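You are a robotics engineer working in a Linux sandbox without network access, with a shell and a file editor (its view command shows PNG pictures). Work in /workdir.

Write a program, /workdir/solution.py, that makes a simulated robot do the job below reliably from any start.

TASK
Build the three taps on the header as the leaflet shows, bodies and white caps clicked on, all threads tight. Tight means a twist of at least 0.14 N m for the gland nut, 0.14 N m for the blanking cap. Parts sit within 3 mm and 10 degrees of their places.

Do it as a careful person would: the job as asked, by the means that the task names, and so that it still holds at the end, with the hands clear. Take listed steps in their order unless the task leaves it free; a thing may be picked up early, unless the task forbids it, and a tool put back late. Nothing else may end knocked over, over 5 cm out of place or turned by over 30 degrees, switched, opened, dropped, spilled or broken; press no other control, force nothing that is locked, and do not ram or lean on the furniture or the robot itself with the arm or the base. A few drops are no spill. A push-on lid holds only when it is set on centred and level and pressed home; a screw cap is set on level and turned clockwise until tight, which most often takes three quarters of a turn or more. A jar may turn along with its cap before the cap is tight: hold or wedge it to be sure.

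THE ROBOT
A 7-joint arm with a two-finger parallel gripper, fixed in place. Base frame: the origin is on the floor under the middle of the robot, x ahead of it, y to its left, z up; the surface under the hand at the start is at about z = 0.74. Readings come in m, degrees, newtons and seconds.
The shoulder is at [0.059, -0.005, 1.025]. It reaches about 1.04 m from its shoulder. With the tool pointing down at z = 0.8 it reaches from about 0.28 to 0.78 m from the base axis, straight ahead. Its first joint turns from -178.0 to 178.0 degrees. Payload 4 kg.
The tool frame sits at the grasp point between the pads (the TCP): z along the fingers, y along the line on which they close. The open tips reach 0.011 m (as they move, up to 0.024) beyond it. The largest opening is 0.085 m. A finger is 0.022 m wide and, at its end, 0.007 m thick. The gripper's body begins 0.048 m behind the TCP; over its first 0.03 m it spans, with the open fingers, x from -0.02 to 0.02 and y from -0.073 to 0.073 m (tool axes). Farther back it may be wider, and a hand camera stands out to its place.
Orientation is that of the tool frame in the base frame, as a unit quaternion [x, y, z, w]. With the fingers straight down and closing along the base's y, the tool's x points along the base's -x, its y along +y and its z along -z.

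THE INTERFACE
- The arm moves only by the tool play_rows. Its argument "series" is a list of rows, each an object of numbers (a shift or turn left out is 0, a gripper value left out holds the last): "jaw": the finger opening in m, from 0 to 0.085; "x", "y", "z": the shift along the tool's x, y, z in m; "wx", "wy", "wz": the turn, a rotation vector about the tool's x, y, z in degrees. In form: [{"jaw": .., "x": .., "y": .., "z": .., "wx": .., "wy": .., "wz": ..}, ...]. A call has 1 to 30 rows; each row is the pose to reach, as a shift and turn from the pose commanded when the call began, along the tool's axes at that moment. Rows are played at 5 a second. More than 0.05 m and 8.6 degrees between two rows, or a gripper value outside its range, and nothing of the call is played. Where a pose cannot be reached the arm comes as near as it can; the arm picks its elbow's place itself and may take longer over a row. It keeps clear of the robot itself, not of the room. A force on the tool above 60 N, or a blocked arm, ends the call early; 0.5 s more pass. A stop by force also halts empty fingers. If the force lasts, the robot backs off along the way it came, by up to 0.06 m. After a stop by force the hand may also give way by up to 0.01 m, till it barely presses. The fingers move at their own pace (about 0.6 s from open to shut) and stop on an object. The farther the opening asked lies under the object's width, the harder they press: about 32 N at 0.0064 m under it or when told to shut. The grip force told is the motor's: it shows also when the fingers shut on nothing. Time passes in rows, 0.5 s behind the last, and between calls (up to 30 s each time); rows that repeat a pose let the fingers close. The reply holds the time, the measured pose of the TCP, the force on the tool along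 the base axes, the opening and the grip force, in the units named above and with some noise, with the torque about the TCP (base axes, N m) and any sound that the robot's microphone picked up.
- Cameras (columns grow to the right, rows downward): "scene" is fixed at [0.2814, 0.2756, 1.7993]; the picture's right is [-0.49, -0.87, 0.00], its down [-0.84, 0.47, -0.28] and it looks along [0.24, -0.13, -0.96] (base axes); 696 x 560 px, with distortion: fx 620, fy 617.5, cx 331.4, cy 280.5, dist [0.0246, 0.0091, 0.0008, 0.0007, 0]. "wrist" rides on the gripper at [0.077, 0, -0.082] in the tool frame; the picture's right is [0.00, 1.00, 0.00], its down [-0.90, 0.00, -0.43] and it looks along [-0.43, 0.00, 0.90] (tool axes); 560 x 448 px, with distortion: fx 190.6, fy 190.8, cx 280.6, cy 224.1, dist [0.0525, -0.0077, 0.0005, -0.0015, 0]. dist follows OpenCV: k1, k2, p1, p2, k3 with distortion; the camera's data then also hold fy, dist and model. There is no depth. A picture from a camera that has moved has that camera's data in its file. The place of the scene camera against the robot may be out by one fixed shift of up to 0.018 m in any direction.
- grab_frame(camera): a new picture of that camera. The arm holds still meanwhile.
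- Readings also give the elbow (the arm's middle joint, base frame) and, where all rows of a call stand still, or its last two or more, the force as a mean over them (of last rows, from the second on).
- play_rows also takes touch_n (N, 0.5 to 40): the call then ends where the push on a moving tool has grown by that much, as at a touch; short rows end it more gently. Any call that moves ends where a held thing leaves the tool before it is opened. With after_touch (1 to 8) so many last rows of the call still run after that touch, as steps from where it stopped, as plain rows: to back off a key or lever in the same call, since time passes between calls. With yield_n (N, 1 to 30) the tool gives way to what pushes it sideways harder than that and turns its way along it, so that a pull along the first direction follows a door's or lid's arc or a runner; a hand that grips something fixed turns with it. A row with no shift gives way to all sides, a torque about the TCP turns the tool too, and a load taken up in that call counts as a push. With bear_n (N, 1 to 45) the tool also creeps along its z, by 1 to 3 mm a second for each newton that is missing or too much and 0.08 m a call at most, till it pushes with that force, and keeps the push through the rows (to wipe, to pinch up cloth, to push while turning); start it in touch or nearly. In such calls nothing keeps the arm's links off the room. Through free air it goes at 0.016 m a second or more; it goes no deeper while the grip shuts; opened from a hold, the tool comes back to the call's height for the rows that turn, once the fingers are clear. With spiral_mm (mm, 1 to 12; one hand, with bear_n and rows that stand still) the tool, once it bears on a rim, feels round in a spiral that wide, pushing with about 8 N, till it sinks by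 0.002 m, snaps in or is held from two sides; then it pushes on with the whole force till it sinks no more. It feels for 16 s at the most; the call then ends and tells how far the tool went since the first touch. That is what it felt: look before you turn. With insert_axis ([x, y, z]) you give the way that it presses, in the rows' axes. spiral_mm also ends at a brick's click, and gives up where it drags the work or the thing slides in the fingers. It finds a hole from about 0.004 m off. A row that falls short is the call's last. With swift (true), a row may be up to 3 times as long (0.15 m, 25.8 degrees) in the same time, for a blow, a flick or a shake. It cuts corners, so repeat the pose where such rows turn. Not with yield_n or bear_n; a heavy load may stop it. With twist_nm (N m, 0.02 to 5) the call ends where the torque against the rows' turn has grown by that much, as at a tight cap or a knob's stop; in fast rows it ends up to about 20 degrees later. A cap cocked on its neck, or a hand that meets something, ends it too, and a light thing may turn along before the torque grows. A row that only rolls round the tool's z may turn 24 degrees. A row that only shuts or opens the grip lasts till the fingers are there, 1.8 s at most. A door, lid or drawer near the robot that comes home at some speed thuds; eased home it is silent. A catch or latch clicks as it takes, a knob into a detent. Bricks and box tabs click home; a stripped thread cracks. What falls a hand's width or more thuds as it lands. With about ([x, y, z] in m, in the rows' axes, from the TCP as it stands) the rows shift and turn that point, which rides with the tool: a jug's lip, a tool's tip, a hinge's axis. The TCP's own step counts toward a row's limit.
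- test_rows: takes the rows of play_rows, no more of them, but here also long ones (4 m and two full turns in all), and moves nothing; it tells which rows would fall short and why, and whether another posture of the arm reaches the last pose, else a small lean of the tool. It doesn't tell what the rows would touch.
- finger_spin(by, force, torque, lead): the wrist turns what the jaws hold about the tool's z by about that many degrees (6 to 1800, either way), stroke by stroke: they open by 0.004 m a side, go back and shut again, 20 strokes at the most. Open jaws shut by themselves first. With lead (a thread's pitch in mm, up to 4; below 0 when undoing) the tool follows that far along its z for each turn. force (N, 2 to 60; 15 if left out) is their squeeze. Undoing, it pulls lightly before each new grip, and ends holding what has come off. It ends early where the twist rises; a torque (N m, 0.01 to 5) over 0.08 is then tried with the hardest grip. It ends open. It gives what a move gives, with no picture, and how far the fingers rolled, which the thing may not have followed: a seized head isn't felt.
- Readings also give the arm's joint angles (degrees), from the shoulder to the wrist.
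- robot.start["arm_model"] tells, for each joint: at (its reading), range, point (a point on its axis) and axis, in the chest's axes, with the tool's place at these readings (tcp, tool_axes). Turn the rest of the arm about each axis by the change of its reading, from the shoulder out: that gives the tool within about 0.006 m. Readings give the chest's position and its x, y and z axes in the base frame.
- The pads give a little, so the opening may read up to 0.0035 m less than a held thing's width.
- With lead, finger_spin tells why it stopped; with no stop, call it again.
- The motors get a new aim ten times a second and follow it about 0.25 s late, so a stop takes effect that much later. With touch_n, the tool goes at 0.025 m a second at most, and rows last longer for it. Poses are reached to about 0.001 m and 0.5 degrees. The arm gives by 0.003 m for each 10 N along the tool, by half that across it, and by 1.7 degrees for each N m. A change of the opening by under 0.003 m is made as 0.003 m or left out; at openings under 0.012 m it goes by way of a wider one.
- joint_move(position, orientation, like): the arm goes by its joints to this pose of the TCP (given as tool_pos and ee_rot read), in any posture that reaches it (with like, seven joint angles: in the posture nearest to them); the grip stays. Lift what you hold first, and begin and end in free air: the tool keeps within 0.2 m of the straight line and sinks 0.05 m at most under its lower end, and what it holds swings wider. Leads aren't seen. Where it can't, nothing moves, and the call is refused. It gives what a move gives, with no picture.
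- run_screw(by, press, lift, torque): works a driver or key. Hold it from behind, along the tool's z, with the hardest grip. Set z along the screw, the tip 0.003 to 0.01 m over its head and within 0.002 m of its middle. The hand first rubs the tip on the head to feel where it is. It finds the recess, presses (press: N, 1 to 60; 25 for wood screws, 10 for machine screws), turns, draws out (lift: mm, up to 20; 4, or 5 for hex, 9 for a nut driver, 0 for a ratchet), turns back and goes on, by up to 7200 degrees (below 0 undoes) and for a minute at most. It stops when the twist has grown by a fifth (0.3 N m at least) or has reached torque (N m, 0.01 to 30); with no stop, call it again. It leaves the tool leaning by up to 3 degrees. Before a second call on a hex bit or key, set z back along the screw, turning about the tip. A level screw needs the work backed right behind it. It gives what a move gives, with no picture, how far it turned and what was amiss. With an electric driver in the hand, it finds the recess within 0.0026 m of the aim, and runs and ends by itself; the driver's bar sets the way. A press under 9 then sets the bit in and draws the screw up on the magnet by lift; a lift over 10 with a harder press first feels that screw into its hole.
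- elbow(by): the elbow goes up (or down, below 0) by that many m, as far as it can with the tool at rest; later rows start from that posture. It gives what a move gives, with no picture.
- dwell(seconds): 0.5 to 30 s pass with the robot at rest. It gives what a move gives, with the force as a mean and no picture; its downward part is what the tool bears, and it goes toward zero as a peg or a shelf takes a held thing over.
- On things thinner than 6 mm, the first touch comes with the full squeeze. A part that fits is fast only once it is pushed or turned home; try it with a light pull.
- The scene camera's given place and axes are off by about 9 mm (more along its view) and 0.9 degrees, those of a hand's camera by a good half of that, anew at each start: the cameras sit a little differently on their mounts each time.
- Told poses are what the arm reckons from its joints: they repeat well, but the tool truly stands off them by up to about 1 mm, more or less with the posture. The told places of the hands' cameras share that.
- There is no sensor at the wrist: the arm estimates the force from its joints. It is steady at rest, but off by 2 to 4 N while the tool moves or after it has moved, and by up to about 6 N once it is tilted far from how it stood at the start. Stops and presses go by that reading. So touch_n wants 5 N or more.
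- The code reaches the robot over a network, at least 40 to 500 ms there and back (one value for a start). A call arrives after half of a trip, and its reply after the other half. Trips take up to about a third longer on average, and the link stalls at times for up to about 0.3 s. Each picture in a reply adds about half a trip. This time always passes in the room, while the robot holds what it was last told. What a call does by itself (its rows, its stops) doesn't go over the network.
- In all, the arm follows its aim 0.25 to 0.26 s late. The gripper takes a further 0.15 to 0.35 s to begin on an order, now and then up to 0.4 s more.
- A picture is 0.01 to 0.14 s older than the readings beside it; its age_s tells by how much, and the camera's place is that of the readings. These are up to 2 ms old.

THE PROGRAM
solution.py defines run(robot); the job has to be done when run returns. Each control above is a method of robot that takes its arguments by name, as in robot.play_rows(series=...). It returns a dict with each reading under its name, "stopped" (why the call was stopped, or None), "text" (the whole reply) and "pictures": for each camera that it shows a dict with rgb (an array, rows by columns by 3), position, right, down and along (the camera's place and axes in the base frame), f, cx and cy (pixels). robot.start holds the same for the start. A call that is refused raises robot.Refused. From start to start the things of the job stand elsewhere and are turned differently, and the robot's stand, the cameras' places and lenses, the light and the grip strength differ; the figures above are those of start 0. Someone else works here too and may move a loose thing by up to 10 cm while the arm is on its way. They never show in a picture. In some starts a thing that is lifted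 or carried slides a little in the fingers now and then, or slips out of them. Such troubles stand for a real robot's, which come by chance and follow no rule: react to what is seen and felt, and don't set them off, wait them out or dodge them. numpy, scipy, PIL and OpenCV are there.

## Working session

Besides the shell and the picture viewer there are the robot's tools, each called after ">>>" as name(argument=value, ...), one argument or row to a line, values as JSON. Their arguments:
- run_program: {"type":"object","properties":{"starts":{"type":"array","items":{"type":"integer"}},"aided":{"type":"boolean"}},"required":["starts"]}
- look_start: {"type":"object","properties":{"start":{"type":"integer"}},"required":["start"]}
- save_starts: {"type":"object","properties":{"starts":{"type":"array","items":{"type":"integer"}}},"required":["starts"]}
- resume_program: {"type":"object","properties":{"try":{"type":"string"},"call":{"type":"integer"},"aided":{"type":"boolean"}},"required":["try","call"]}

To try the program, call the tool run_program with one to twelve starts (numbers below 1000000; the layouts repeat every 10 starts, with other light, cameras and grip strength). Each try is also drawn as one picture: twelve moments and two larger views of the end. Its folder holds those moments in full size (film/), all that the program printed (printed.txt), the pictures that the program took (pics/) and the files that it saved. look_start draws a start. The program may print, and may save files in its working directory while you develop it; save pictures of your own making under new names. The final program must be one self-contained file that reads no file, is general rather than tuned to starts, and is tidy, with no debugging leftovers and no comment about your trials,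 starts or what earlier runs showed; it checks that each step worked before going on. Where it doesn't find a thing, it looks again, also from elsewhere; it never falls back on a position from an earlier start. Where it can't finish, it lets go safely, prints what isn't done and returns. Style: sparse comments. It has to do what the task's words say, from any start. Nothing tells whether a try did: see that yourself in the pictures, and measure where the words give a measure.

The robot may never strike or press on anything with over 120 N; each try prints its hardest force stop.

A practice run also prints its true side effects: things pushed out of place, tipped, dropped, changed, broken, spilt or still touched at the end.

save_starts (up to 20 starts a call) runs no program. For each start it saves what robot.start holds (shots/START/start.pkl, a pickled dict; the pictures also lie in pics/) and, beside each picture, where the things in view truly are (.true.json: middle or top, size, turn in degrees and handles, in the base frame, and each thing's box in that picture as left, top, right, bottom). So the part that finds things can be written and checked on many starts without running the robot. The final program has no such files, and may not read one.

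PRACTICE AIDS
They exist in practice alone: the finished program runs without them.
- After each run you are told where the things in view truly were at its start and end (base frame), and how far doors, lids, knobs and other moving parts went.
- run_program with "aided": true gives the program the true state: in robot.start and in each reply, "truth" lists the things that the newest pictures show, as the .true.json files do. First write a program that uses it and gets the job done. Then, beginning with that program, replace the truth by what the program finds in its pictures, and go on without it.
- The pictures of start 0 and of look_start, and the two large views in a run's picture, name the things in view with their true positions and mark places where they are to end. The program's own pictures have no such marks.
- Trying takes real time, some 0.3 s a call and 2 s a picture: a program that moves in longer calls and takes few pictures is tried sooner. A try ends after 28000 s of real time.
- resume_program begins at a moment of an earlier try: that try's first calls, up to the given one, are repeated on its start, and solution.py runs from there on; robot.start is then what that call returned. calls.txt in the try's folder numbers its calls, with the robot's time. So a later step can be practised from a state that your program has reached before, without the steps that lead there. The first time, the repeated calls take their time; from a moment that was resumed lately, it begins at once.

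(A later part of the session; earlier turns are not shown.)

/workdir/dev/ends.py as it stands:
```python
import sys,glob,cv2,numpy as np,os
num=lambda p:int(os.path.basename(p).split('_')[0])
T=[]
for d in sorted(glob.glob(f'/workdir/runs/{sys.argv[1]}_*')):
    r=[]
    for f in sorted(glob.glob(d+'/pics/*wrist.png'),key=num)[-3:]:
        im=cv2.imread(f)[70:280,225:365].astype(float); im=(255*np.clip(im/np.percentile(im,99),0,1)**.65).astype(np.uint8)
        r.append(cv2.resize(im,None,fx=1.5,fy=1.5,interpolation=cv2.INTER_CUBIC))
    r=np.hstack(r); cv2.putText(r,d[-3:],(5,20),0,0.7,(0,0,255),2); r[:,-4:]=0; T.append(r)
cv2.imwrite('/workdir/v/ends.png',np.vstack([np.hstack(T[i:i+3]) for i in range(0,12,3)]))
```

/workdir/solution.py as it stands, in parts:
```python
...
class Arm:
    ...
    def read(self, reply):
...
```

>>> run_program(
  starts=[103,126,134,135,136,137,138,139,140,141,142,143],
)

```text
start 103: the program ran to its end; ended at 1370 s after 663 calls; force stops 0; side effects: none; picture: runs/051_start103/film.png
truly, at the start (base frame, m): tap header middle [0.636, -0.09, 0.775], turned -20.0 degrees; outlet seal middle [0.524, 0.238, 0.748], turned -91.0 degrees; tap spindle middle [0.52, -0.33, 0.772], turned -90.0 degrees; red wing handle middle [0.69, -0.237, 0.747], turned 98.0 degrees; outlet seal middle [0.522, 0.158, 0.748], turned -91.0 degrees; tap spindle middle [0.52, -0.41, 0.772], turned -90.0 degrees; blue wing handle middle [0.74, -0.442, 0.751], turned 27.0 degrees; outlet seal middle [0.52, 0.078, 0.748], turned -91.0 degrees; tap spindle middle [0.52, -0.49, 0.772], turned -90.0 degrees; orange wing handle middle [0.636, -0.48, 0.751], turned 123.0 degrees; tap body middle [0.713, 0.268, 0.769], turned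 -148.0 degrees; gland nut middle [0.747, -0.317, 0.752], turned -95.0 degrees; handle cap middle [0.75, -0.253, 0.747], turned -102.0 degrees; tap body middle [0.625, 0.16, 0.769], turned -11.0 degrees; gland nut middle [0.58, -0.41, 0.752], turned -90.0 degrees; handle cap middle [0.58, -0.348, 0.751], turned -110.0 degrees
truly, at the end (base frame, m): tap header middle [0.636, -0.09, 0.775], turned -20.0 degrees; outlet seal middle [0.611, -0.065, 0.79], turned -117.0 degrees; red wing handle middle [0.539, -0.039, 0.856], turned 160.0 degrees; outlet seal middle [0.682, -0.091, 0.79], turned -119.0 degrees; blue wing handle middle [0.611, -0.065, 0.856], turned 160.0 degrees; orange wing handle middle [0.683, -0.091, 0.856], turned 160.0 degrees; tap body middle [0.532, -0.059, 0.819], turned -19.0 degrees; gland nut middle [0.682, -0.091, 0.841], turned -24.0 degrees; handle cap middle [0.611, -0.065, 0.871], turned -92.0 degrees; tap body middle [0.604, -0.085, 0.819], turned -20.0 degrees; gland nut middle [0.611, -0.065, 0.841], turned -65.0 degrees; handle cap middle [0.682, -0.091, 0.871], turned -85.0 degrees; tap body middle [0.675, -0.11, 0.819], turned -21.0 degrees; gland nut middle [0.539, -0.039, 0.841], turned 65.0 degrees; handle cap middle [0.54, -0.039, 0.871], turned 134.0 degrees; blanking cap middle [0.746, -0.114, 0.805], turned 165.0 degrees
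The three taps are built and the spare outlet is capped.

start 126: the program ran to its end; ended at 1341 s after 650 calls; force stops 0; side effects: none; picture: runs/051_start126/film.png
truly, at the start (base frame, m): tap header middle [0.659, 0.003, 0.775], turned -5.0 degrees; outlet seal middle [0.495, 0.335, 0.748], turned -87.0 degrees; tap spindle middle [0.52, -0.23, 0.772], turned -90.0 degrees; red wing handle middle [0.751, -0.115, 0.747], turned 115.0 degrees; outlet seal middle [0.5, 0.256, 0.748], turned -87.0 degrees; tap spindle middle [0.52, -0.31, 0.772], turned -90.0 degrees; blue wing handle middle [0.734, -0.339, 0.751], turned 121.0 degrees; outlet seal middle [0.505, 0.176, 0.748], turned -87.0 degrees; tap spindle middle [0.52, -0.39, 0.772], turned -90.0 degrees; orange wing handle middle [0.64, -0.23, 0.751], turned -90.0 degrees; tap body middle [0.632, 0.365, 0.769], turned 75.0 degrees; gland nut middle [0.58, -0.23, 0.752], turned -90.0 degrees; handle cap middle [0.7, -0.143, 0.747], turned -148.0 degrees; tap body middle [0.605, 0.225, 0.77], turned 164.0 degrees; gland nut middle [0.636, -0.391, 0.752], turned -122.0 degrees; handle cap middle [0.586, -0.32, 0.751], turned 131.0 degrees
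truly, at the end (base frame, m): tap header middle [0.659, 0.003, 0.775], turned -5.0 degrees; outlet seal middle [0.628, 0.021, 0.79], turned -132.0 degrees; red wing handle middle [0.553, 0.027, 0.856], turned 175.0 degrees; outlet seal middle [0.552, 0.027, 0.79], turned -57.0 degrees; blue wing handle middle [0.629, 0.021, 0.856], turned 175.0 degrees; outlet seal middle [0.704, 0.014, 0.79], turned -177.0 degrees; orange wing handle middle [0.704, 0.014, 0.856], turned -5.0 degrees; tap body middle [0.626, 0.0, 0.819], turned -5.0 degrees; gland nut middle [0.704, 0.014, 0.841], turned 12.0 degrees; handle cap middle [0.704, 0.014, 0.871], turned -138.0 degrees; tap body middle [0.703, -0.007, 0.819], turned -2.0 degrees; gland nut middle [0.628, 0.021, 0.841], turned -82.0 degrees; handle cap middle [0.628, 0.021, 0.871], turned 171.0 degrees; tap body middle [0.55, 0.006, 0.819], turned -5.0 degrees; gland nut middle [0.552, 0.027, 0.841], turned 18.0 degrees; handle cap middle [0.552, 0.027, 0.871], turned 165.0 degrees
gland nut on the RINSE outlet: the gland nut is no longer there
The three taps are built and the spare outlet is capped.

start 134: the program ran to its end; ended at 1282 s after 672 calls; force stops 0; side effects: none; picture: runs/051_start134/film.png
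truly, at the start (base frame, m): tap header middle [0.575, -0.03, 0.775], turned -90.0 degrees; outlet seal middle [0.525, 0.332, 0.748], turned -90.0 degrees; tap spindle middle [0.52, -0.23, 0.772], turned -90.0 degrees; red wing handle middle [0.679, -0.398, 0.751], turned -106.0 degrees; outlet seal middle [0.525, 0.252, 0.748], turned -90.0 degrees; tap spindle middle [0.52, -0.31, 0.772], turned -90.0 degrees; blue wing handle middle [0.58, -0.324, 0.751], turned -86.0 degrees; outlet seal middle [0.525, 0.172, 0.748], turned -90.0 degrees; tap spindle middle [0.52, -0.39, 0.772], turned -90.0 degrees; orange wing handle middle [0.609, -0.401, 0.751], turned 115.0 degrees; tap body middle [0.703, 0.342, 0.769], turned -59.0 degrees; gland nut middle [0.734, -0.147, 0.748], turned 83.0 degrees; handle cap middle [0.659, -0.244, 0.751], turned -78.0 degrees; tap body middle [0.601, 0.246, 0.769], turned -75.0 degrees; gland nut middle [0.727, -0.086, 0.748], turned 134.0 degrees; handle cap middle [0.754, -0.403, 0.751], turned -78.0 degrees
truly, at the end (base frame, m): tap header middle [0.575, -0.03, 0.775], turned -90.0 degrees; outlet seal middle [0.59, 0.002, 0.79], turned -134.0 degrees; red wing handle middle [0.59, 0.078, 0.856], turned -90.0 degrees; outlet seal middle [0.59, 0.078, 0.79], turned -135.0 degrees; blue wing handle middle [0.59, 0.002, 0.856], turned -90.0 degrees; outlet seal middle [0.59, -0.073, 0.79], turned -112.0 degrees; orange wing handle middle [0.59, -0.074, 0.856], turned 90.0 degrees; tap body middle [0.569, 0.078, 0.819], turned -90.0 degrees; gland nut middle [0.59, 0.002, 0.841], turned 82.0 degrees; handle cap middle [0.59, 0.078, 0.871], turned -49.0 degrees; tap body middle [0.569, 0.002, 0.819], turned -90.0 degrees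; gland nut middle [0.59, -0.074, 0.841], turned 134.0 degrees; handle cap middle [0.59, 0.002, 0.871], turned -123.0 degrees; tap body middle [0.569, -0.073, 0.819], turned -91.0 degrees; gland nut middle [0.59, 0.078, 0.841], turned 158.0 degrees; handle cap middle [0.59, -0.074, 0.871], turned -12.0 degrees
The three taps are built and the spare outlet is capped.

start 135: the program ran to its end; ended at 1607 s after 693 calls; force stops 0; side effects: none; picture: runs/051_start135/film.png
truly, at the start (base frame, m): tap header middle [0.573, -0.132, 0.775], turned -90.0 degrees; outlet seal middle [0.521, 0.251, 0.748], turned -91.0 degrees; tap spindle middle [0.52, -0.33, 0.772], turned -90.0 degrees; red wing handle middle [0.764, -0.484, 0.751], turned 162.0 degrees; outlet seal middle [0.52, 0.171, 0.748], turned -91.0 degrees; tap spindle middle [0.52, -0.41, 0.772], turned -90.0 degrees; blue wing handle middle [0.703, -0.251, 0.747], turned 153.0 degrees; outlet seal middle [0.519, 0.091, 0.748], turned -91.0 degrees; tap spindle middle [0.52, -0.49, 0.772], turned -90.0 degrees; orange wing handle middle [0.638, -0.404, 0.751], turned 82.0 degrees; tap body middle [0.722, 0.13, 0.769], turned 16.0 degrees; gland nut middle [0.767, -0.39, 0.752], turned -173.0 degrees; handle cap middle [0.704, -0.184, 0.747], turned -103.0 degrees; tap body middle [0.596, 0.158, 0.769], turned -127.0 degrees; gland nut middle [0.67, -0.334, 0.752], turned -1.0 degrees; handle cap middle [0.74, -0.435, 0.751], turned -123.0 degrees
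truly, at the end (base frame, m): tap header middle [0.573, -0.132, 0.775], turned -90.0 degrees; red wing handle middle [0.588, -0.024, 0.856], turned 90.0 degrees; outlet seal middle [0.587, -0.1, 0.79], turned -154.0 degrees; blue wing handle middle [0.588, -0.1, 0.856], turned 90.0 degrees; outlet seal middle [0.587, -0.176, 0.79], turned -114.0 degrees; orange wing handle middle [0.587, -0.176, 0.856], turned 90.0 degrees; tap body middle [0.567, -0.024, 0.819], turned -90.0 degrees; gland nut middle [0.588, -0.024, 0.841], turned 127.0 degrees; handle cap middle [0.587, -0.176, 0.871], turned -104.0 degrees; tap body middle [0.567, -0.1, 0.819], turned -90.0 degrees; gland nut middle [0.588, -0.1, 0.841], turned 13.0 degrees; handle cap middle [0.588, -0.024, 0.871], turned -167.0 degrees; tap body middle [0.567, -0.176, 0.819], turned -90.0 degrees; gland nut middle [0.588, -0.176, 0.841], turned -76.0 degrees; handle cap middle [0.587, -0.1, 0.871], turned 119.0 degrees; blanking cap middle [0.587, -0.244, 0.805], turned 19.0 degrees
red handle on the HOT outlet: the red handle is no longer there
The three taps are built and the spare outlet is capped.

start 136: the program ran to its end; ended at 1483 s after 675 calls; force stops 0; side effects: none; picture: runs/051_start136/film.png
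truly, at the start (base frame, m): tap header middle [0.659, 0.003, 0.775], turned -5.0 degrees; outlet seal middle [0.495, 0.335, 0.748], turned -87.0 degrees; tap spindle middle [0.52, -0.23, 0.772], turned -90.0 degrees; red wing handle middle [0.751, -0.115, 0.747], turned 115.0 degrees; outlet seal middle [0.5, 0.256, 0.748], turned -87.0 degrees; tap spindle middle [0.52, -0.31, 0.772], turned -90.0 degrees; blue wing handle middle [0.734, -0.339, 0.751], turned 121.0 degrees; outlet seal middle [0.505, 0.176, 0.748], turned -87.0 degrees; tap spindle middle [0.52, -0.39, 0.772], turned -90.0 degrees; orange wing handle middle [0.64, -0.23, 0.751], turned -90.0 degrees; tap body middle [0.632, 0.365, 0.769], turned 75.0 degrees; gland nut middle [0.58, -0.23, 0.752], turned -90.0 degrees; handle cap middle [0.7, -0.143, 0.747], turned -148.0 degrees; tap body middle [0.605, 0.225, 0.77], turned 164.0 degrees; gland nut middle [0.636, -0.391, 0.752], turned -122.0 degrees; handle cap middle [0.586, -0.32, 0.751], turned 131.0 degrees
truly, at the end (base frame, m): tap header middle [0.659, 0.003, 0.775], turned -5.0 degrees; outlet seal middle [0.704, 0.014, 0.79], turned -133.0 degrees; red wing handle middle [0.552, 0.027, 0.856], turned 175.0 degrees; outlet seal middle [0.552, 0.027, 0.79], turned -58.0 degrees; blue wing handle middle [0.628, 0.021, 0.856], turned 176.0 degrees; outlet seal middle [0.628, 0.02, 0.79], turned 177.0 degrees; orange wing handle middle [0.704, 0.014, 0.856], turned -5.0 degrees; tap body middle [0.626, 0.0, 0.819], turned -5.0 degrees; gland nut middle [0.704, 0.014, 0.841], turned -19.0 degrees; handle cap middle [0.704, 0.014, 0.871], turned -139.0 degrees; tap body middle [0.703, -0.007, 0.819], turned -4.0 degrees; gland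 nut middle [0.552, 0.027, 0.841], turned -97.0 degrees; handle cap middle [0.628, 0.021, 0.871], turned 173.0 degrees; tap body middle [0.551, 0.006, 0.819], turned -5.0 degrees; gland nut middle [0.628, 0.021, 0.841], turned 18.0 degrees; handle cap middle [0.552, 0.027, 0.871], turned 164.0 degrees
body on the HOT outlet: the body is no longer there
The three taps are built and the spare outlet is capped.

start 137: the program ran to its end; ended at 1325 s after 632 calls; force stops 0; side effects: none; picture: runs/051_start137/film.png
truly, at the start (base frame, m): tap header middle [0.628, 0.024, 0.775], turned -3.0 degrees; outlet seal middle [0.517, 0.375, 0.748], turned -88.0 degrees; tap spindle middle [0.52, -0.18, 0.772], turned -90.0 degrees; red wing handle middle [0.684, -0.33, 0.751], turned -90.0 degrees; outlet seal middle [0.52, 0.295, 0.748], turned -88.0 degrees; tap spindle middle [0.52, -0.26, 0.772], turned -90.0 degrees; blue wing handle middle [0.739, -0.262, 0.751], turned 110.0 degrees; outlet seal middle [0.523, 0.215, 0.748], turned -88.0 degrees; tap spindle middle [0.52, -0.34, 0.772], turned -90.0 degrees; orange wing handle middle [0.715, -0.194, 0.751], turned 14.0 degrees; tap body middle [0.607, 0.443, 0.769], turned -100.0 degrees; gland nut middle [0.635, -0.341, 0.752], turned 71.0 degrees; handle cap middle [0.794, -0.336, 0.751], turned -26.0 degrees; tap body middle [0.72, 0.369, 0.769], turned 94.0 degrees; gland nut middle [0.58, -0.26, 0.752], turned -90.0 degrees; handle cap middle [0.606, -0.207, 0.751], turned -2.0 degrees
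truly, at the end (base frame, m): tap header middle [0.629, 0.024, 0.775], turned -3.0 degrees; outlet seal middle [0.522, 0.046, 0.79], turned -51.0 degrees; red wing handle middle [0.521, 0.046, 0.856], turned -3.0 degrees; outlet seal middle [0.674, 0.037, 0.79], turned -141.0 degrees; blue wing handle middle [0.598, 0.041, 0.856], turned 177.0 degrees; outlet seal middle [0.597, 0.041, 0.79], turned 179.0 degrees; orange wing handle middle [0.673, 0.037, 0.856], turned -3.0 degrees; tap body middle [0.596, 0.02, 0.819], turned -3.0 degrees; gland nut middle [0.597, 0.041, 0.841], turned 83.0 degrees; handle cap middle [0.598, 0.041, 0.871], turned -29.0 degrees; tap body middle [0.52, 0.024, 0.819], turned -4.0 degrees; gland nut middle [0.522, 0.045, 0.841], turned -48.0 degrees; handle cap middle [0.673, 0.037, 0.871], turned 25.0 degrees; tap body middle [0.671, 0.016, 0.819], turned -6.0 degrees; gland nut middle [0.673, 0.037, 0.841], turned 162.0 degrees; handle cap middle [0.521, 0.045, 0.871], turned 72.0 degrees
The three taps are built and the spare outlet is capped.

start 138: the program ran to its end; ended at 1399 s after 622 calls; force stops 0; side effects: none; picture: runs/051_start138/film.png
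truly, at the start (base frame, m): tap header middle [0.575, 0.12, 0.775], turned -90.0 degrees; outlet seal middle [0.515, 0.488, 0.748], turned -87.0 degrees; tap spindle middle [0.52, -0.08, 0.772], turned -90.0 degrees; red wing handle middle [0.725, -0.134, 0.751], turned -82.0 degrees; outlet seal middle [0.518, 0.408, 0.748], turned -87.0 degrees; tap spindle middle [0.52, -0.16, 0.772], turned -90.0 degrees; blue wing handle middle [0.685, 0.051, 0.747], turned -74.0 degrees; outlet seal middle [0.522, 0.329, 0.748], turned -87.0 degrees; tap spindle middle [0.52, -0.24, 0.772], turned -90.0 degrees; orange wing handle middle [0.788, -0.102, 0.751], turned 73.0 degrees; tap body middle [0.601, 0.51, 0.77], turned 58.0 degrees; gland nut middle [0.605, -0.137, 0.752], turned 63.0 degrees; handle cap middle [0.728, 0.041, 0.747], turned -48.0 degrees; tap body middle [0.745, 0.498, 0.769], turned 62.0 degrees; gland nut middle [0.683, -0.211, 0.752], turned -179.0 degrees; handle cap middle [0.791, 0.047, 0.747], turned 25.0 degrees
truly, at the end (base frame, m): tap header middle [0.575, 0.12, 0.775], turned -90.0 degrees; outlet seal middle [0.59, 0.152, 0.79], turned -141.0 degrees; red wing handle middle [0.59, 0.228, 0.856], turned -90.0 degrees; outlet seal middle [0.59, 0.228, 0.79], turned -139.0 degrees; blue wing handle middle [0.59, 0.152, 0.856], turned -90.0 degrees; outlet seal middle [0.59, 0.076, 0.79], turned -107.0 degrees; orange wing handle middle [0.589, 0.076, 0.856], turned 89.0 degrees; tap body middle [0.569, 0.152, 0.819], turned -91.0 degrees; gland nut middle [0.59, 0.228, 0.841], turned 93.0 degrees; handle cap middle [0.59, 0.152, 0.871], turned -50.0 degrees; tap body middle [0.569, 0.228, 0.819], turned -90.0 degrees; gland nut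 middle [0.59, 0.076, 0.841], turned -149.0 degrees; handle cap middle [0.589, 0.076, 0.871], turned -19.0 degrees; tap body middle [0.569, 0.076, 0.819], turned -90.0 degrees; gland nut middle [0.59, 0.152, 0.841], turned -49.0 degrees; handle cap middle [0.59, 0.228, 0.871], turned 134.0 degrees
The three taps are built and the spare outlet is capped.

start 139: the program ran to its end; ended at 1398 s after 683 calls; force stops 0; side effects: none; picture: runs/051_start139/film.png
truly, at the start (base frame, m): tap header middle [0.575, -0.03, 0.775], turned -90.0 degrees; outlet seal middle [0.521, 0.339, 0.748], turned -92.0 degrees; tap spindle middle [0.52, -0.23, 0.772], turned -90.0 degrees; red wing handle middle [0.79, -0.272, 0.751], turned 140.0 degrees; outlet seal middle [0.519, 0.259, 0.748], turned -92.0 degrees; tap spindle middle [0.52, -0.31, 0.772], turned -90.0 degrees; blue wing handle middle [0.711, -0.32, 0.751], turned 176.0 degrees; outlet seal middle [0.517, 0.179, 0.748], turned -92.0 degrees; tap spindle middle [0.52, -0.39, 0.772], turned -90.0 degrees; orange wing handle middle [0.574, -0.311, 0.751], turned 37.0 degrees; tap body middle [0.655, 0.378, 0.769], turned 6.0 degrees; gland nut middle [0.698, -0.13, 0.748], turned 6.0 degrees; handle cap middle [0.751, -0.125, 0.747], turned -176.0 degrees; tap body middle [0.751, 0.216, 0.769], turned 130.0 degrees; gland nut middle [0.786, -0.363, 0.752], turned -166.0 degrees; handle cap middle [0.785, -0.121, 0.747], turned -176.0 degrees
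truly, at the end (base frame, m): tap header middle [0.575, -0.03, 0.775], turned -90.0 degrees; outlet seal middle [0.59, -0.074, 0.79], turned -146.0 degrees; red wing handle middle [0.59, 0.078, 0.856], turned 90.0 degrees; outlet seal middle [0.59, 0.078, 0.79], turned -144.0 degrees; blue wing handle middle [0.59, 0.002, 0.856], turned 90.0 degrees; outlet seal middle [0.59, 0.002, 0.79], turned -118.0 degrees; orange wing handle middle [0.59, -0.074, 0.856], turned 90.0 degrees; tap body middle [0.569, 0.078, 0.819], turned -90.0 degrees; gland nut middle [0.59, -0.074, 0.841], turned 6.0 degrees; handle cap middle [0.59, 0.078, 0.871], turned 123.0 degrees; tap body middle [0.569, 0.002, 0.819], turned -90.0 degrees; gland nut middle [0.59, 0.078, 0.841], turned 119.0 degrees; handle cap middle [0.59, 0.002, 0.871], turned 139.0 degrees; tap body middle [0.569, -0.074, 0.819], turned -91.0 degrees; gland nut middle [0.59, 0.002, 0.841], turned 19.0 degrees; handle cap middle [0.59, -0.074, 0.871], turned -69.0 degrees
white cap on the COLD outlet: it has slid in the fingers
The three taps are built and the spare outlet is capped.

start 140: the program ran to its end; ended at 1456 s after 727 calls; force stops 0; side effects: none; picture: runs/051_start140/film.png
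truly, at the start (base frame, m): tap header middle [0.529, 0.141, 0.775], turned -11.0 degrees; outlet seal middle [0.525, 0.482, 0.748], turned -90.0 degrees; tap spindle middle [0.52, -0.08, 0.772], turned -90.0 degrees; red wing handle middle [0.787, -0.116, 0.751], turned 153.0 degrees; outlet seal middle [0.525, 0.402, 0.748], turned -90.0 degrees; tap spindle middle [0.52, -0.16, 0.772], turned -90.0 degrees; blue wing handle middle [0.646, -0.201, 0.751], turned 22.0 degrees; outlet seal middle [0.525, 0.322, 0.748], turned -90.0 degrees; tap spindle middle [0.52, -0.24, 0.772], turned -90.0 degrees; orange wing handle middle [0.706, -0.082, 0.751], turned 165.0 degrees; tap body middle [0.746, 0.341, 0.769], turned 66.0 degrees; gland nut middle [0.796, 0.008, 0.748], turned -120.0 degrees; handle cap middle [0.65, -0.135, 0.751], turned -168.0 degrees; tap body middle [0.592, 0.551, 0.769], turned 89.0 degrees; gland nut middle [0.794, -0.186, 0.752], turned 148.0 degrees; handle cap middle [0.718, -0.036, 0.747], turned 170.0 degrees
truly, at the end (base frame, m): tap header middle [0.529, 0.141, 0.775], turned -11.0 degrees; outlet seal middle [0.425, 0.178, 0.79], turned -48.0 degrees; red wing handle middle [0.426, 0.177, 0.856], turned 169.0 degrees; outlet seal middle [0.5, 0.163, 0.79], turned -115.0 degrees; blue wing handle middle [0.501, 0.162, 0.856], turned -11.0 degrees; outlet seal middle [0.575, 0.147, 0.79], turned -173.0 degrees; orange wing handle middle [0.575, 0.147, 0.856], turned 168.0 degrees; tap body middle [0.422, 0.157, 0.819], turned -12.0 degrees; gland nut middle [0.501, 0.162, 0.841], turned -102.0 degrees; handle cap middle [0.575, 0.147, 0.871], turned -102.0 degrees; tap body middle [0.571, 0.127, 0.819], turned -11.0 degrees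; gland nut middle [0.426, 0.177, 0.841], turned 152.0 degrees; handle cap middle [0.5, 0.162, 0.871], turned -113.0 degrees; tap body middle [0.495, 0.142, 0.819], turned -14.0 degrees; gland nut middle [0.575, 0.147, 0.841], turned -65.0 degrees; handle cap middle [0.426, 0.177, 0.871], turned 43.0 degrees
body on the COLD outlet: the body is no longer there
white cap on the HOT outlet: it has slid in the fingers
The three taps are built and the spare outlet is capped.

start 141: the program ran to its end; ended at 1306 s after 647 calls; force stops 0; side effects: none; picture: runs/051_start141/film.png
truly, at the start (base frame, m): tap header middle [0.575, 0.17, 0.775], turned -90.0 degrees; outlet seal middle [0.525, 0.532, 0.748], turned -90.0 degrees; tap spindle middle [0.52, -0.03, 0.772], turned -90.0 degrees; red wing handle middle [0.701, 0.056, 0.747], turned 64.0 degrees; outlet seal middle [0.525, 0.452, 0.748], turned -90.0 degrees; tap spindle middle [0.52, -0.11, 0.772], turned -90.0 degrees; blue wing handle middle [0.757, -0.122, 0.751], turned 173.0 degrees; outlet seal middle [0.525, 0.372, 0.748], turned -90.0 degrees; tap spindle middle [0.52, -0.19, 0.772], turned -90.0 degrees; orange wing handle middle [0.639, -0.106, 0.751], turned 142.0 degrees; tap body middle [0.557, 0.603, 0.769], turned -129.0 degrees; gland nut middle [0.617, -0.2, 0.752], turned 177.0 degrees; handle cap middle [0.769, 0.015, 0.747], turned 23.0 degrees; tap body middle [0.722, 0.564, 0.769], turned -7.0 degrees; gland nut middle [0.694, -0.181, 0.752], turned -142.0 degrees; handle cap middle [0.77, -0.074, 0.751], turned 62.0 degrees
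truly, at the end (base frame, m): tap header middle [0.575, 0.17, 0.775], turned -90.0 degrees; outlet seal middle [0.59, 0.278, 0.79], turned -137.0 degrees; red wing handle middle [0.59, 0.278, 0.856], turned 90.0 degrees; outlet seal middle [0.589, 0.202, 0.79], turned -151.0 degrees; blue wing handle middle [0.59, 0.202, 0.856], turned 90.0 degrees; outlet seal middle [0.589, 0.126, 0.79], turned -114.0 degrees; orange wing handle middle [0.589, 0.126, 0.856], turned 90.0 degrees; tap body middle [0.569, 0.203, 0.819], turned -91.0 degrees; gland nut middle [0.59, 0.278, 0.841], turned -138.0 degrees; handle cap middle [0.59, 0.202, 0.871], turned 38.0 degrees; tap body middle [0.569, 0.279, 0.819], turned -92.0 degrees; gland nut middle [0.59, 0.202, 0.841], turned -110.0 degrees; handle cap middle [0.59, 0.278, 0.871], turned 62.0 degrees; tap body middle [0.569, 0.126, 0.819], turned -90.0 degrees; gland nut middle [0.59, 0.126, 0.841], turned -6.0 degrees; handle cap middle [0.589, 0.126, 0.871], turned -2.0 degrees
The three taps are built and the spare outlet is capped.

start 142: the program ran to its end; ended at 1482 s after 699 calls; force stops 0; side effects: none; picture: runs/051_start142/film.png
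truly, at the start (base frame, m): tap header middle [0.575, -0.03, 0.775], turned -90.0 degrees; outlet seal middle [0.517, 0.331, 0.748], turned -89.0 degrees; tap spindle middle [0.52, -0.23, 0.772], turned -90.0 degrees; red wing handle middle [0.776, -0.135, 0.747], turned -153.0 degrees; outlet seal middle [0.519, 0.251, 0.748], turned -89.0 degrees; tap spindle middle [0.52, -0.31, 0.772], turned -90.0 degrees; blue wing handle middle [0.721, -0.271, 0.751], turned 19.0 degrees; outlet seal middle [0.521, 0.171, 0.748], turned -89.0 degrees; tap spindle middle [0.52, -0.39, 0.772], turned -90.0 degrees; orange wing handle middle [0.791, -0.223, 0.751], turned 12.0 degrees; tap body middle [0.684, 0.37, 0.769], turned 42.0 degrees; gland nut middle [0.699, -0.383, 0.752], turned 76.0 degrees; handle cap middle [0.785, -0.291, 0.751], turned -139.0 degrees; tap body middle [0.604, 0.261, 0.769], turned 21.0 degrees; gland nut middle [0.65, -0.317, 0.752], turned -173.0 degrees; handle cap middle [0.695, -0.141, 0.747], turned 158.0 degrees
truly, at the end (base frame, m): tap header middle [0.575, -0.03, 0.775], turned -90.0 degrees; red wing handle middle [0.59, 0.078, 0.856], turned 89.0 degrees; outlet seal middle [0.59, 0.078, 0.79], turned -146.0 degrees; blue wing handle middle [0.59, 0.002, 0.856], turned -90.0 degrees; orange wing handle middle [0.59, -0.074, 0.856], turned -90.0 degrees; tap body middle [0.569, 0.078, 0.819], turned -90.0 degrees; gland nut middle [0.59, -0.074, 0.841], turned -44.0 degrees; handle cap middle [0.59, 0.078, 0.871], turned 166.0 degrees; tap body middle [0.569, 0.002, 0.819], turned -90.0 degrees; gland nut middle [0.59, 0.078, 0.841], turned -143.0 degrees; handle cap middle [0.59, 0.002, 0.871], turned -173.0 degrees; tap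 body middle [0.569, -0.074, 0.819], turned -90.0 degrees; gland nut middle [0.59, 0.002, 0.841], turned 110.0 degrees; handle cap middle [0.59, -0.074, 0.871], turned -172.0 degrees; blanking cap middle [0.59, -0.142, 0.805], turned 170.0 degrees; black draining tray middle [0.643, 0.297, 0.748], turned -89.0 degrees
gland nut on the RINSE outlet: the gland nut is no longer there
gland nut on the RINSE outlet: it has slid in the fingers
The three taps are built and the spare outlet is capped.

start 143: the program ran to its end; ended at 1407 s after 704 calls; force stops 0; side effects: none; picture: runs/051_start143/film.png
truly, at the start (base frame, m): tap header middle [0.636, -0.09, 0.775], turned -20.0 degrees; outlet seal middle [0.524, 0.238, 0.748], turned -91.0 degrees; tap spindle middle [0.52, -0.33, 0.772], turned -90.0 degrees; red wing handle middle [0.69, -0.237, 0.747], turned 98.0 degrees; outlet seal middle [0.522, 0.158, 0.748], turned -91.0 degrees; tap spindle middle [0.52, -0.41, 0.772], turned -90.0 degrees; blue wing handle middle [0.74, -0.442, 0.751], turned 27.0 degrees; outlet seal middle [0.52, 0.078, 0.748], turned -91.0 degrees; tap spindle middle [0.52, -0.49, 0.772], turned -90.0 degrees; orange wing handle middle [0.636, -0.48, 0.751], turned 123.0 degrees; tap body middle [0.713, 0.268, 0.769], turned -148.0 degrees; gland nut middle [0.747, -0.317, 0.752], turned -95.0 degrees; handle cap middle [0.75, -0.253, 0.747], turned -102.0 degrees; tap body middle [0.625, 0.16, 0.769], turned -11.0 degrees; gland nut middle [0.58, -0.41, 0.752], turned -90.0 degrees; handle cap middle [0.58, -0.348, 0.751], turned -110.0 degrees
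truly, at the end (base frame, m): tap header middle [0.636, -0.09, 0.775], turned -20.0 degrees; outlet seal middle [0.611, -0.065, 0.79], turned -111.0 degrees; red wing handle middle [0.54, -0.039, 0.856], turned 160.0 degrees; outlet seal middle [0.683, -0.09, 0.79], turned -96.0 degrees; blue wing handle middle [0.611, -0.065, 0.856], turned -20.0 degrees; outlet seal middle [0.539, -0.039, 0.79], turned -58.0 degrees; orange wing handle middle [0.682, -0.09, 0.856], turned 160.0 degrees; tap body middle [0.534, -0.059, 0.819], turned -16.0 degrees; gland nut middle [0.683, -0.091, 0.841], turned -25.0 degrees; handle cap middle [0.611, -0.065, 0.871], turned -92.0 degrees; tap body middle [0.604, -0.085, 0.819], turned -20.0 degrees; gland nut middle [0.539, -0.039, 0.841], turned -75.0 degrees; handle cap middle [0.682, -0.09, 0.871], turned -135.0 degrees; tap body middle [0.675, -0.11, 0.819], turned -20.0 degrees; gland nut middle [0.611, -0.065, 0.841], turned 66.0 degrees; handle cap middle [0.54, -0.039, 0.871], turned 135.0 degrees
gland nut on the COLD outlet: the gland nut is no longer there
white cap on the RINSE outlet: it has slid in the fingers
The three taps are built and the spare outlet is capped.
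```

```bash
cd /workdir/dev && python ends.py 051; ls -la /workdir/v/ends.png /workdir/solution.py; wc -l /workdir/solution.py
```

```text
-rw-r--r-- 1 agent agent   75150 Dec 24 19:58 /workdir/solution.py
-rw-r--r-- 1 agent agent 3496039 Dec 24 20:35 /workdir/v/ends.png
1589 /workdir/solution.py
```

View /workdir/v/ends.png

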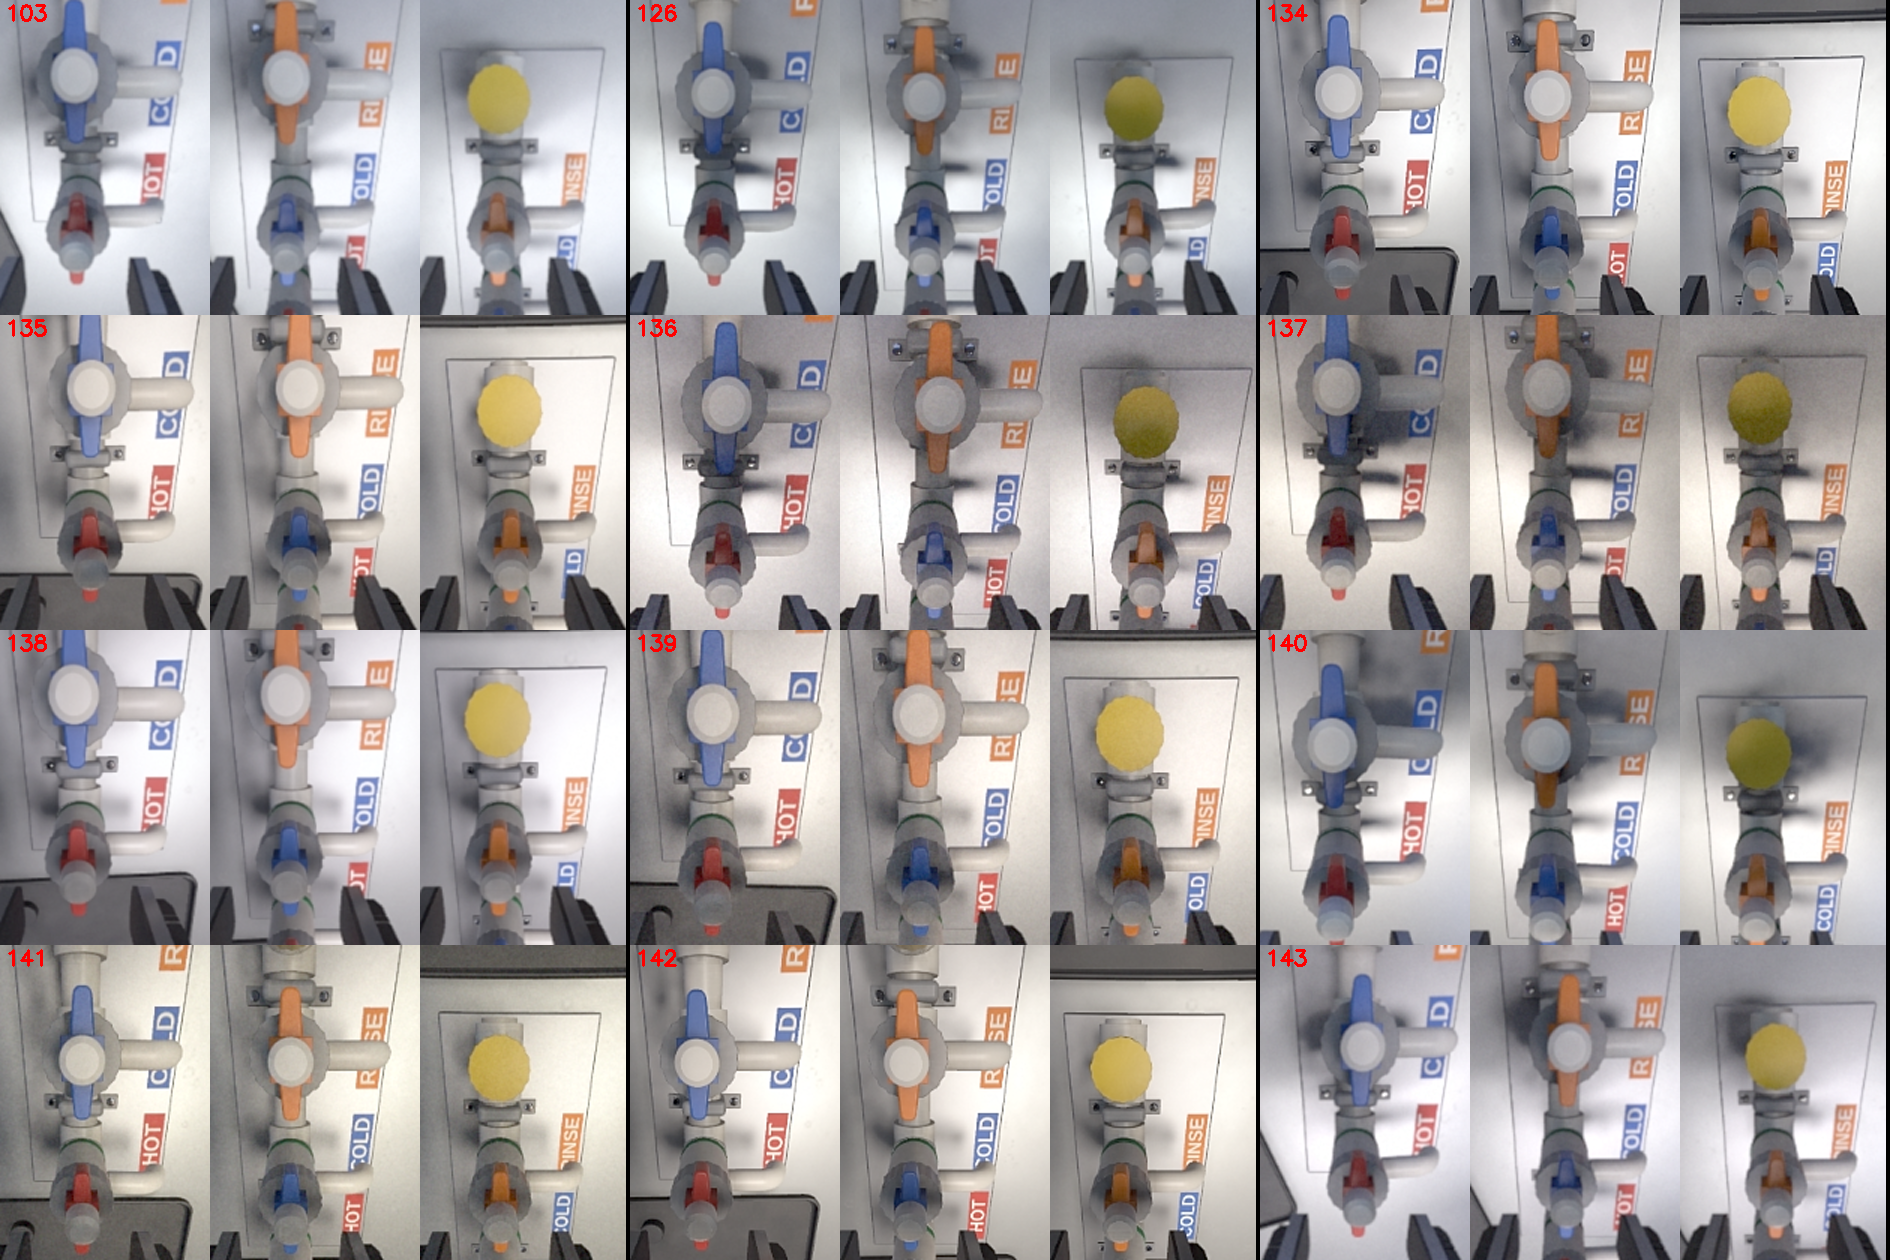

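```bash
cd /workdir && python -c "import ast;ast.parse(open('solution.py').read());print('ok')"; grep -nE "^(import|from) " solution.py; grep -nE "open\(|imwrite|imread|pickle|truth|np\.load|np\.save|DEBUG|debug" solution.py; grep -c "#" solution.py; grep -n "#" solution.py | head -40; grep -n "print(" solution.py
```

```text
ok
2:from collections import Counter
3:from contextlib import suppress
4:from dataclasses import dataclass
5:from functools import cached_property
6:from itertools import islice, product
8:import cv2
9:import numpy as np
10:from numpy.linalg import inv, norm
11:from scipy.spatial.transform import Rotation
43
15:BACK = 830.0  # beyond this, the leaflet may stand
22:# ---------------------------------------------------------------- geometry
132:# ---------------------------------------------------------------- the parts
139:    width: float  # where it is gripped
140:    tips: float  # height of the fingertips over its foot
141:    period: float  # turn after which it looks the same; 0 if round
143:    rings: tuple  # radii of the round edges of its top
144:    skin: np.ndarray  # points that show its colour
145:    falls: tuple = ((-90, 0), (180, 0))  # pitch and spin of the other ways that it can lie
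203:# ---------------------------------------------------------------- seeing
609:            if kind.period <= 90 and abs(pose[2, 2]) < 0.8:  # its turn about its own axis does not show
617:# ---------------------------------------------------------------- moving
624:    FOLDED, REACH = 275, 728  # shoulder to wrist
625:    WRIST = 310  # wrist to TCP
626:    BEND, ROLL = 112, 140  # usable turn of the last two joints, either way
630:        self.catch = None  # what a catch was last heard to do
795:# ---------------------------------------------------------------- the job
801:    seat: float  # height of the part's foot over the outlet's top, when home
802:    entry: float  # height of the top of what it goes onto
803:    rest: float  # how far short of home it stops, before it is let go, pushed or turned
804:    leeway: float  # if it stops more than this earlier, it has caught on an edge
818:REGRIP = 4  # the cost of setting a part down to grip it afresh
855:    rest: np.ndarray | None = None  # how a fallen part is to meet the bench when it is set down
904:            if stance[2, 2] < -0.5 and kind.period and not tipping:  # from another side, as when it lies far off
907:    if abs(stance[2, 2]) < 0.5:  # by its ends, as when it has rolled against a rim
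929:    for ends in [] if rims is None else rims.reshape(-1, 2, 2):  # a rim runs on behind the part
942:        self.area = BENCH.copy()  # where parts are sought
943:        self.built = self.building = HEADER  # without and with the part that is being fitted
951:    # ------------------------------------------------------------ getting about
967:        if abs(arm.reply['joint angles'][4]) > 110:  # the wrist has flipped over
1009:    # ------------------------------------------------------------ finding things
1096:            least = least_likeness(kind) if part.at[0] < BACK else 0.48  # the leaflet's drawings resemble parts
1113:        for aside in (50 * (kind is SPINDLE), 85):  # glare can hide it from straight above
1123:    # ------------------------------------------------------------ handling
1204:        if by_stem and 1 < arm.opening - grip.width < 3:  # held across the corners of its square
1209:        squashed = part.kind is SEAL and grip.width > 30 and arm.reply['grasp_force'] > 0.7  # gripped across
1230:        if kind is CAP and self.hold_match(self.look_at_bench()) > 0.3:  # it shows better against the bare bench
1250:        # a fallen part also needs room for the next grip on it
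1361:    # ------------------------------------------------------------ fastening
1387:        if kind is CAP:  # in the hand's shadow its edges are faint, but it hides the handle's colour
1544:                print(f'{step}: {trouble}')
1553:            print(f'Looking again: {trouble}')
1586:        print(f'Stopped: {trouble}')
1589:    print('Not done: ' + '; '.join(undone) if undone else 'The three taps are built and the spare outlet is capped.')
```

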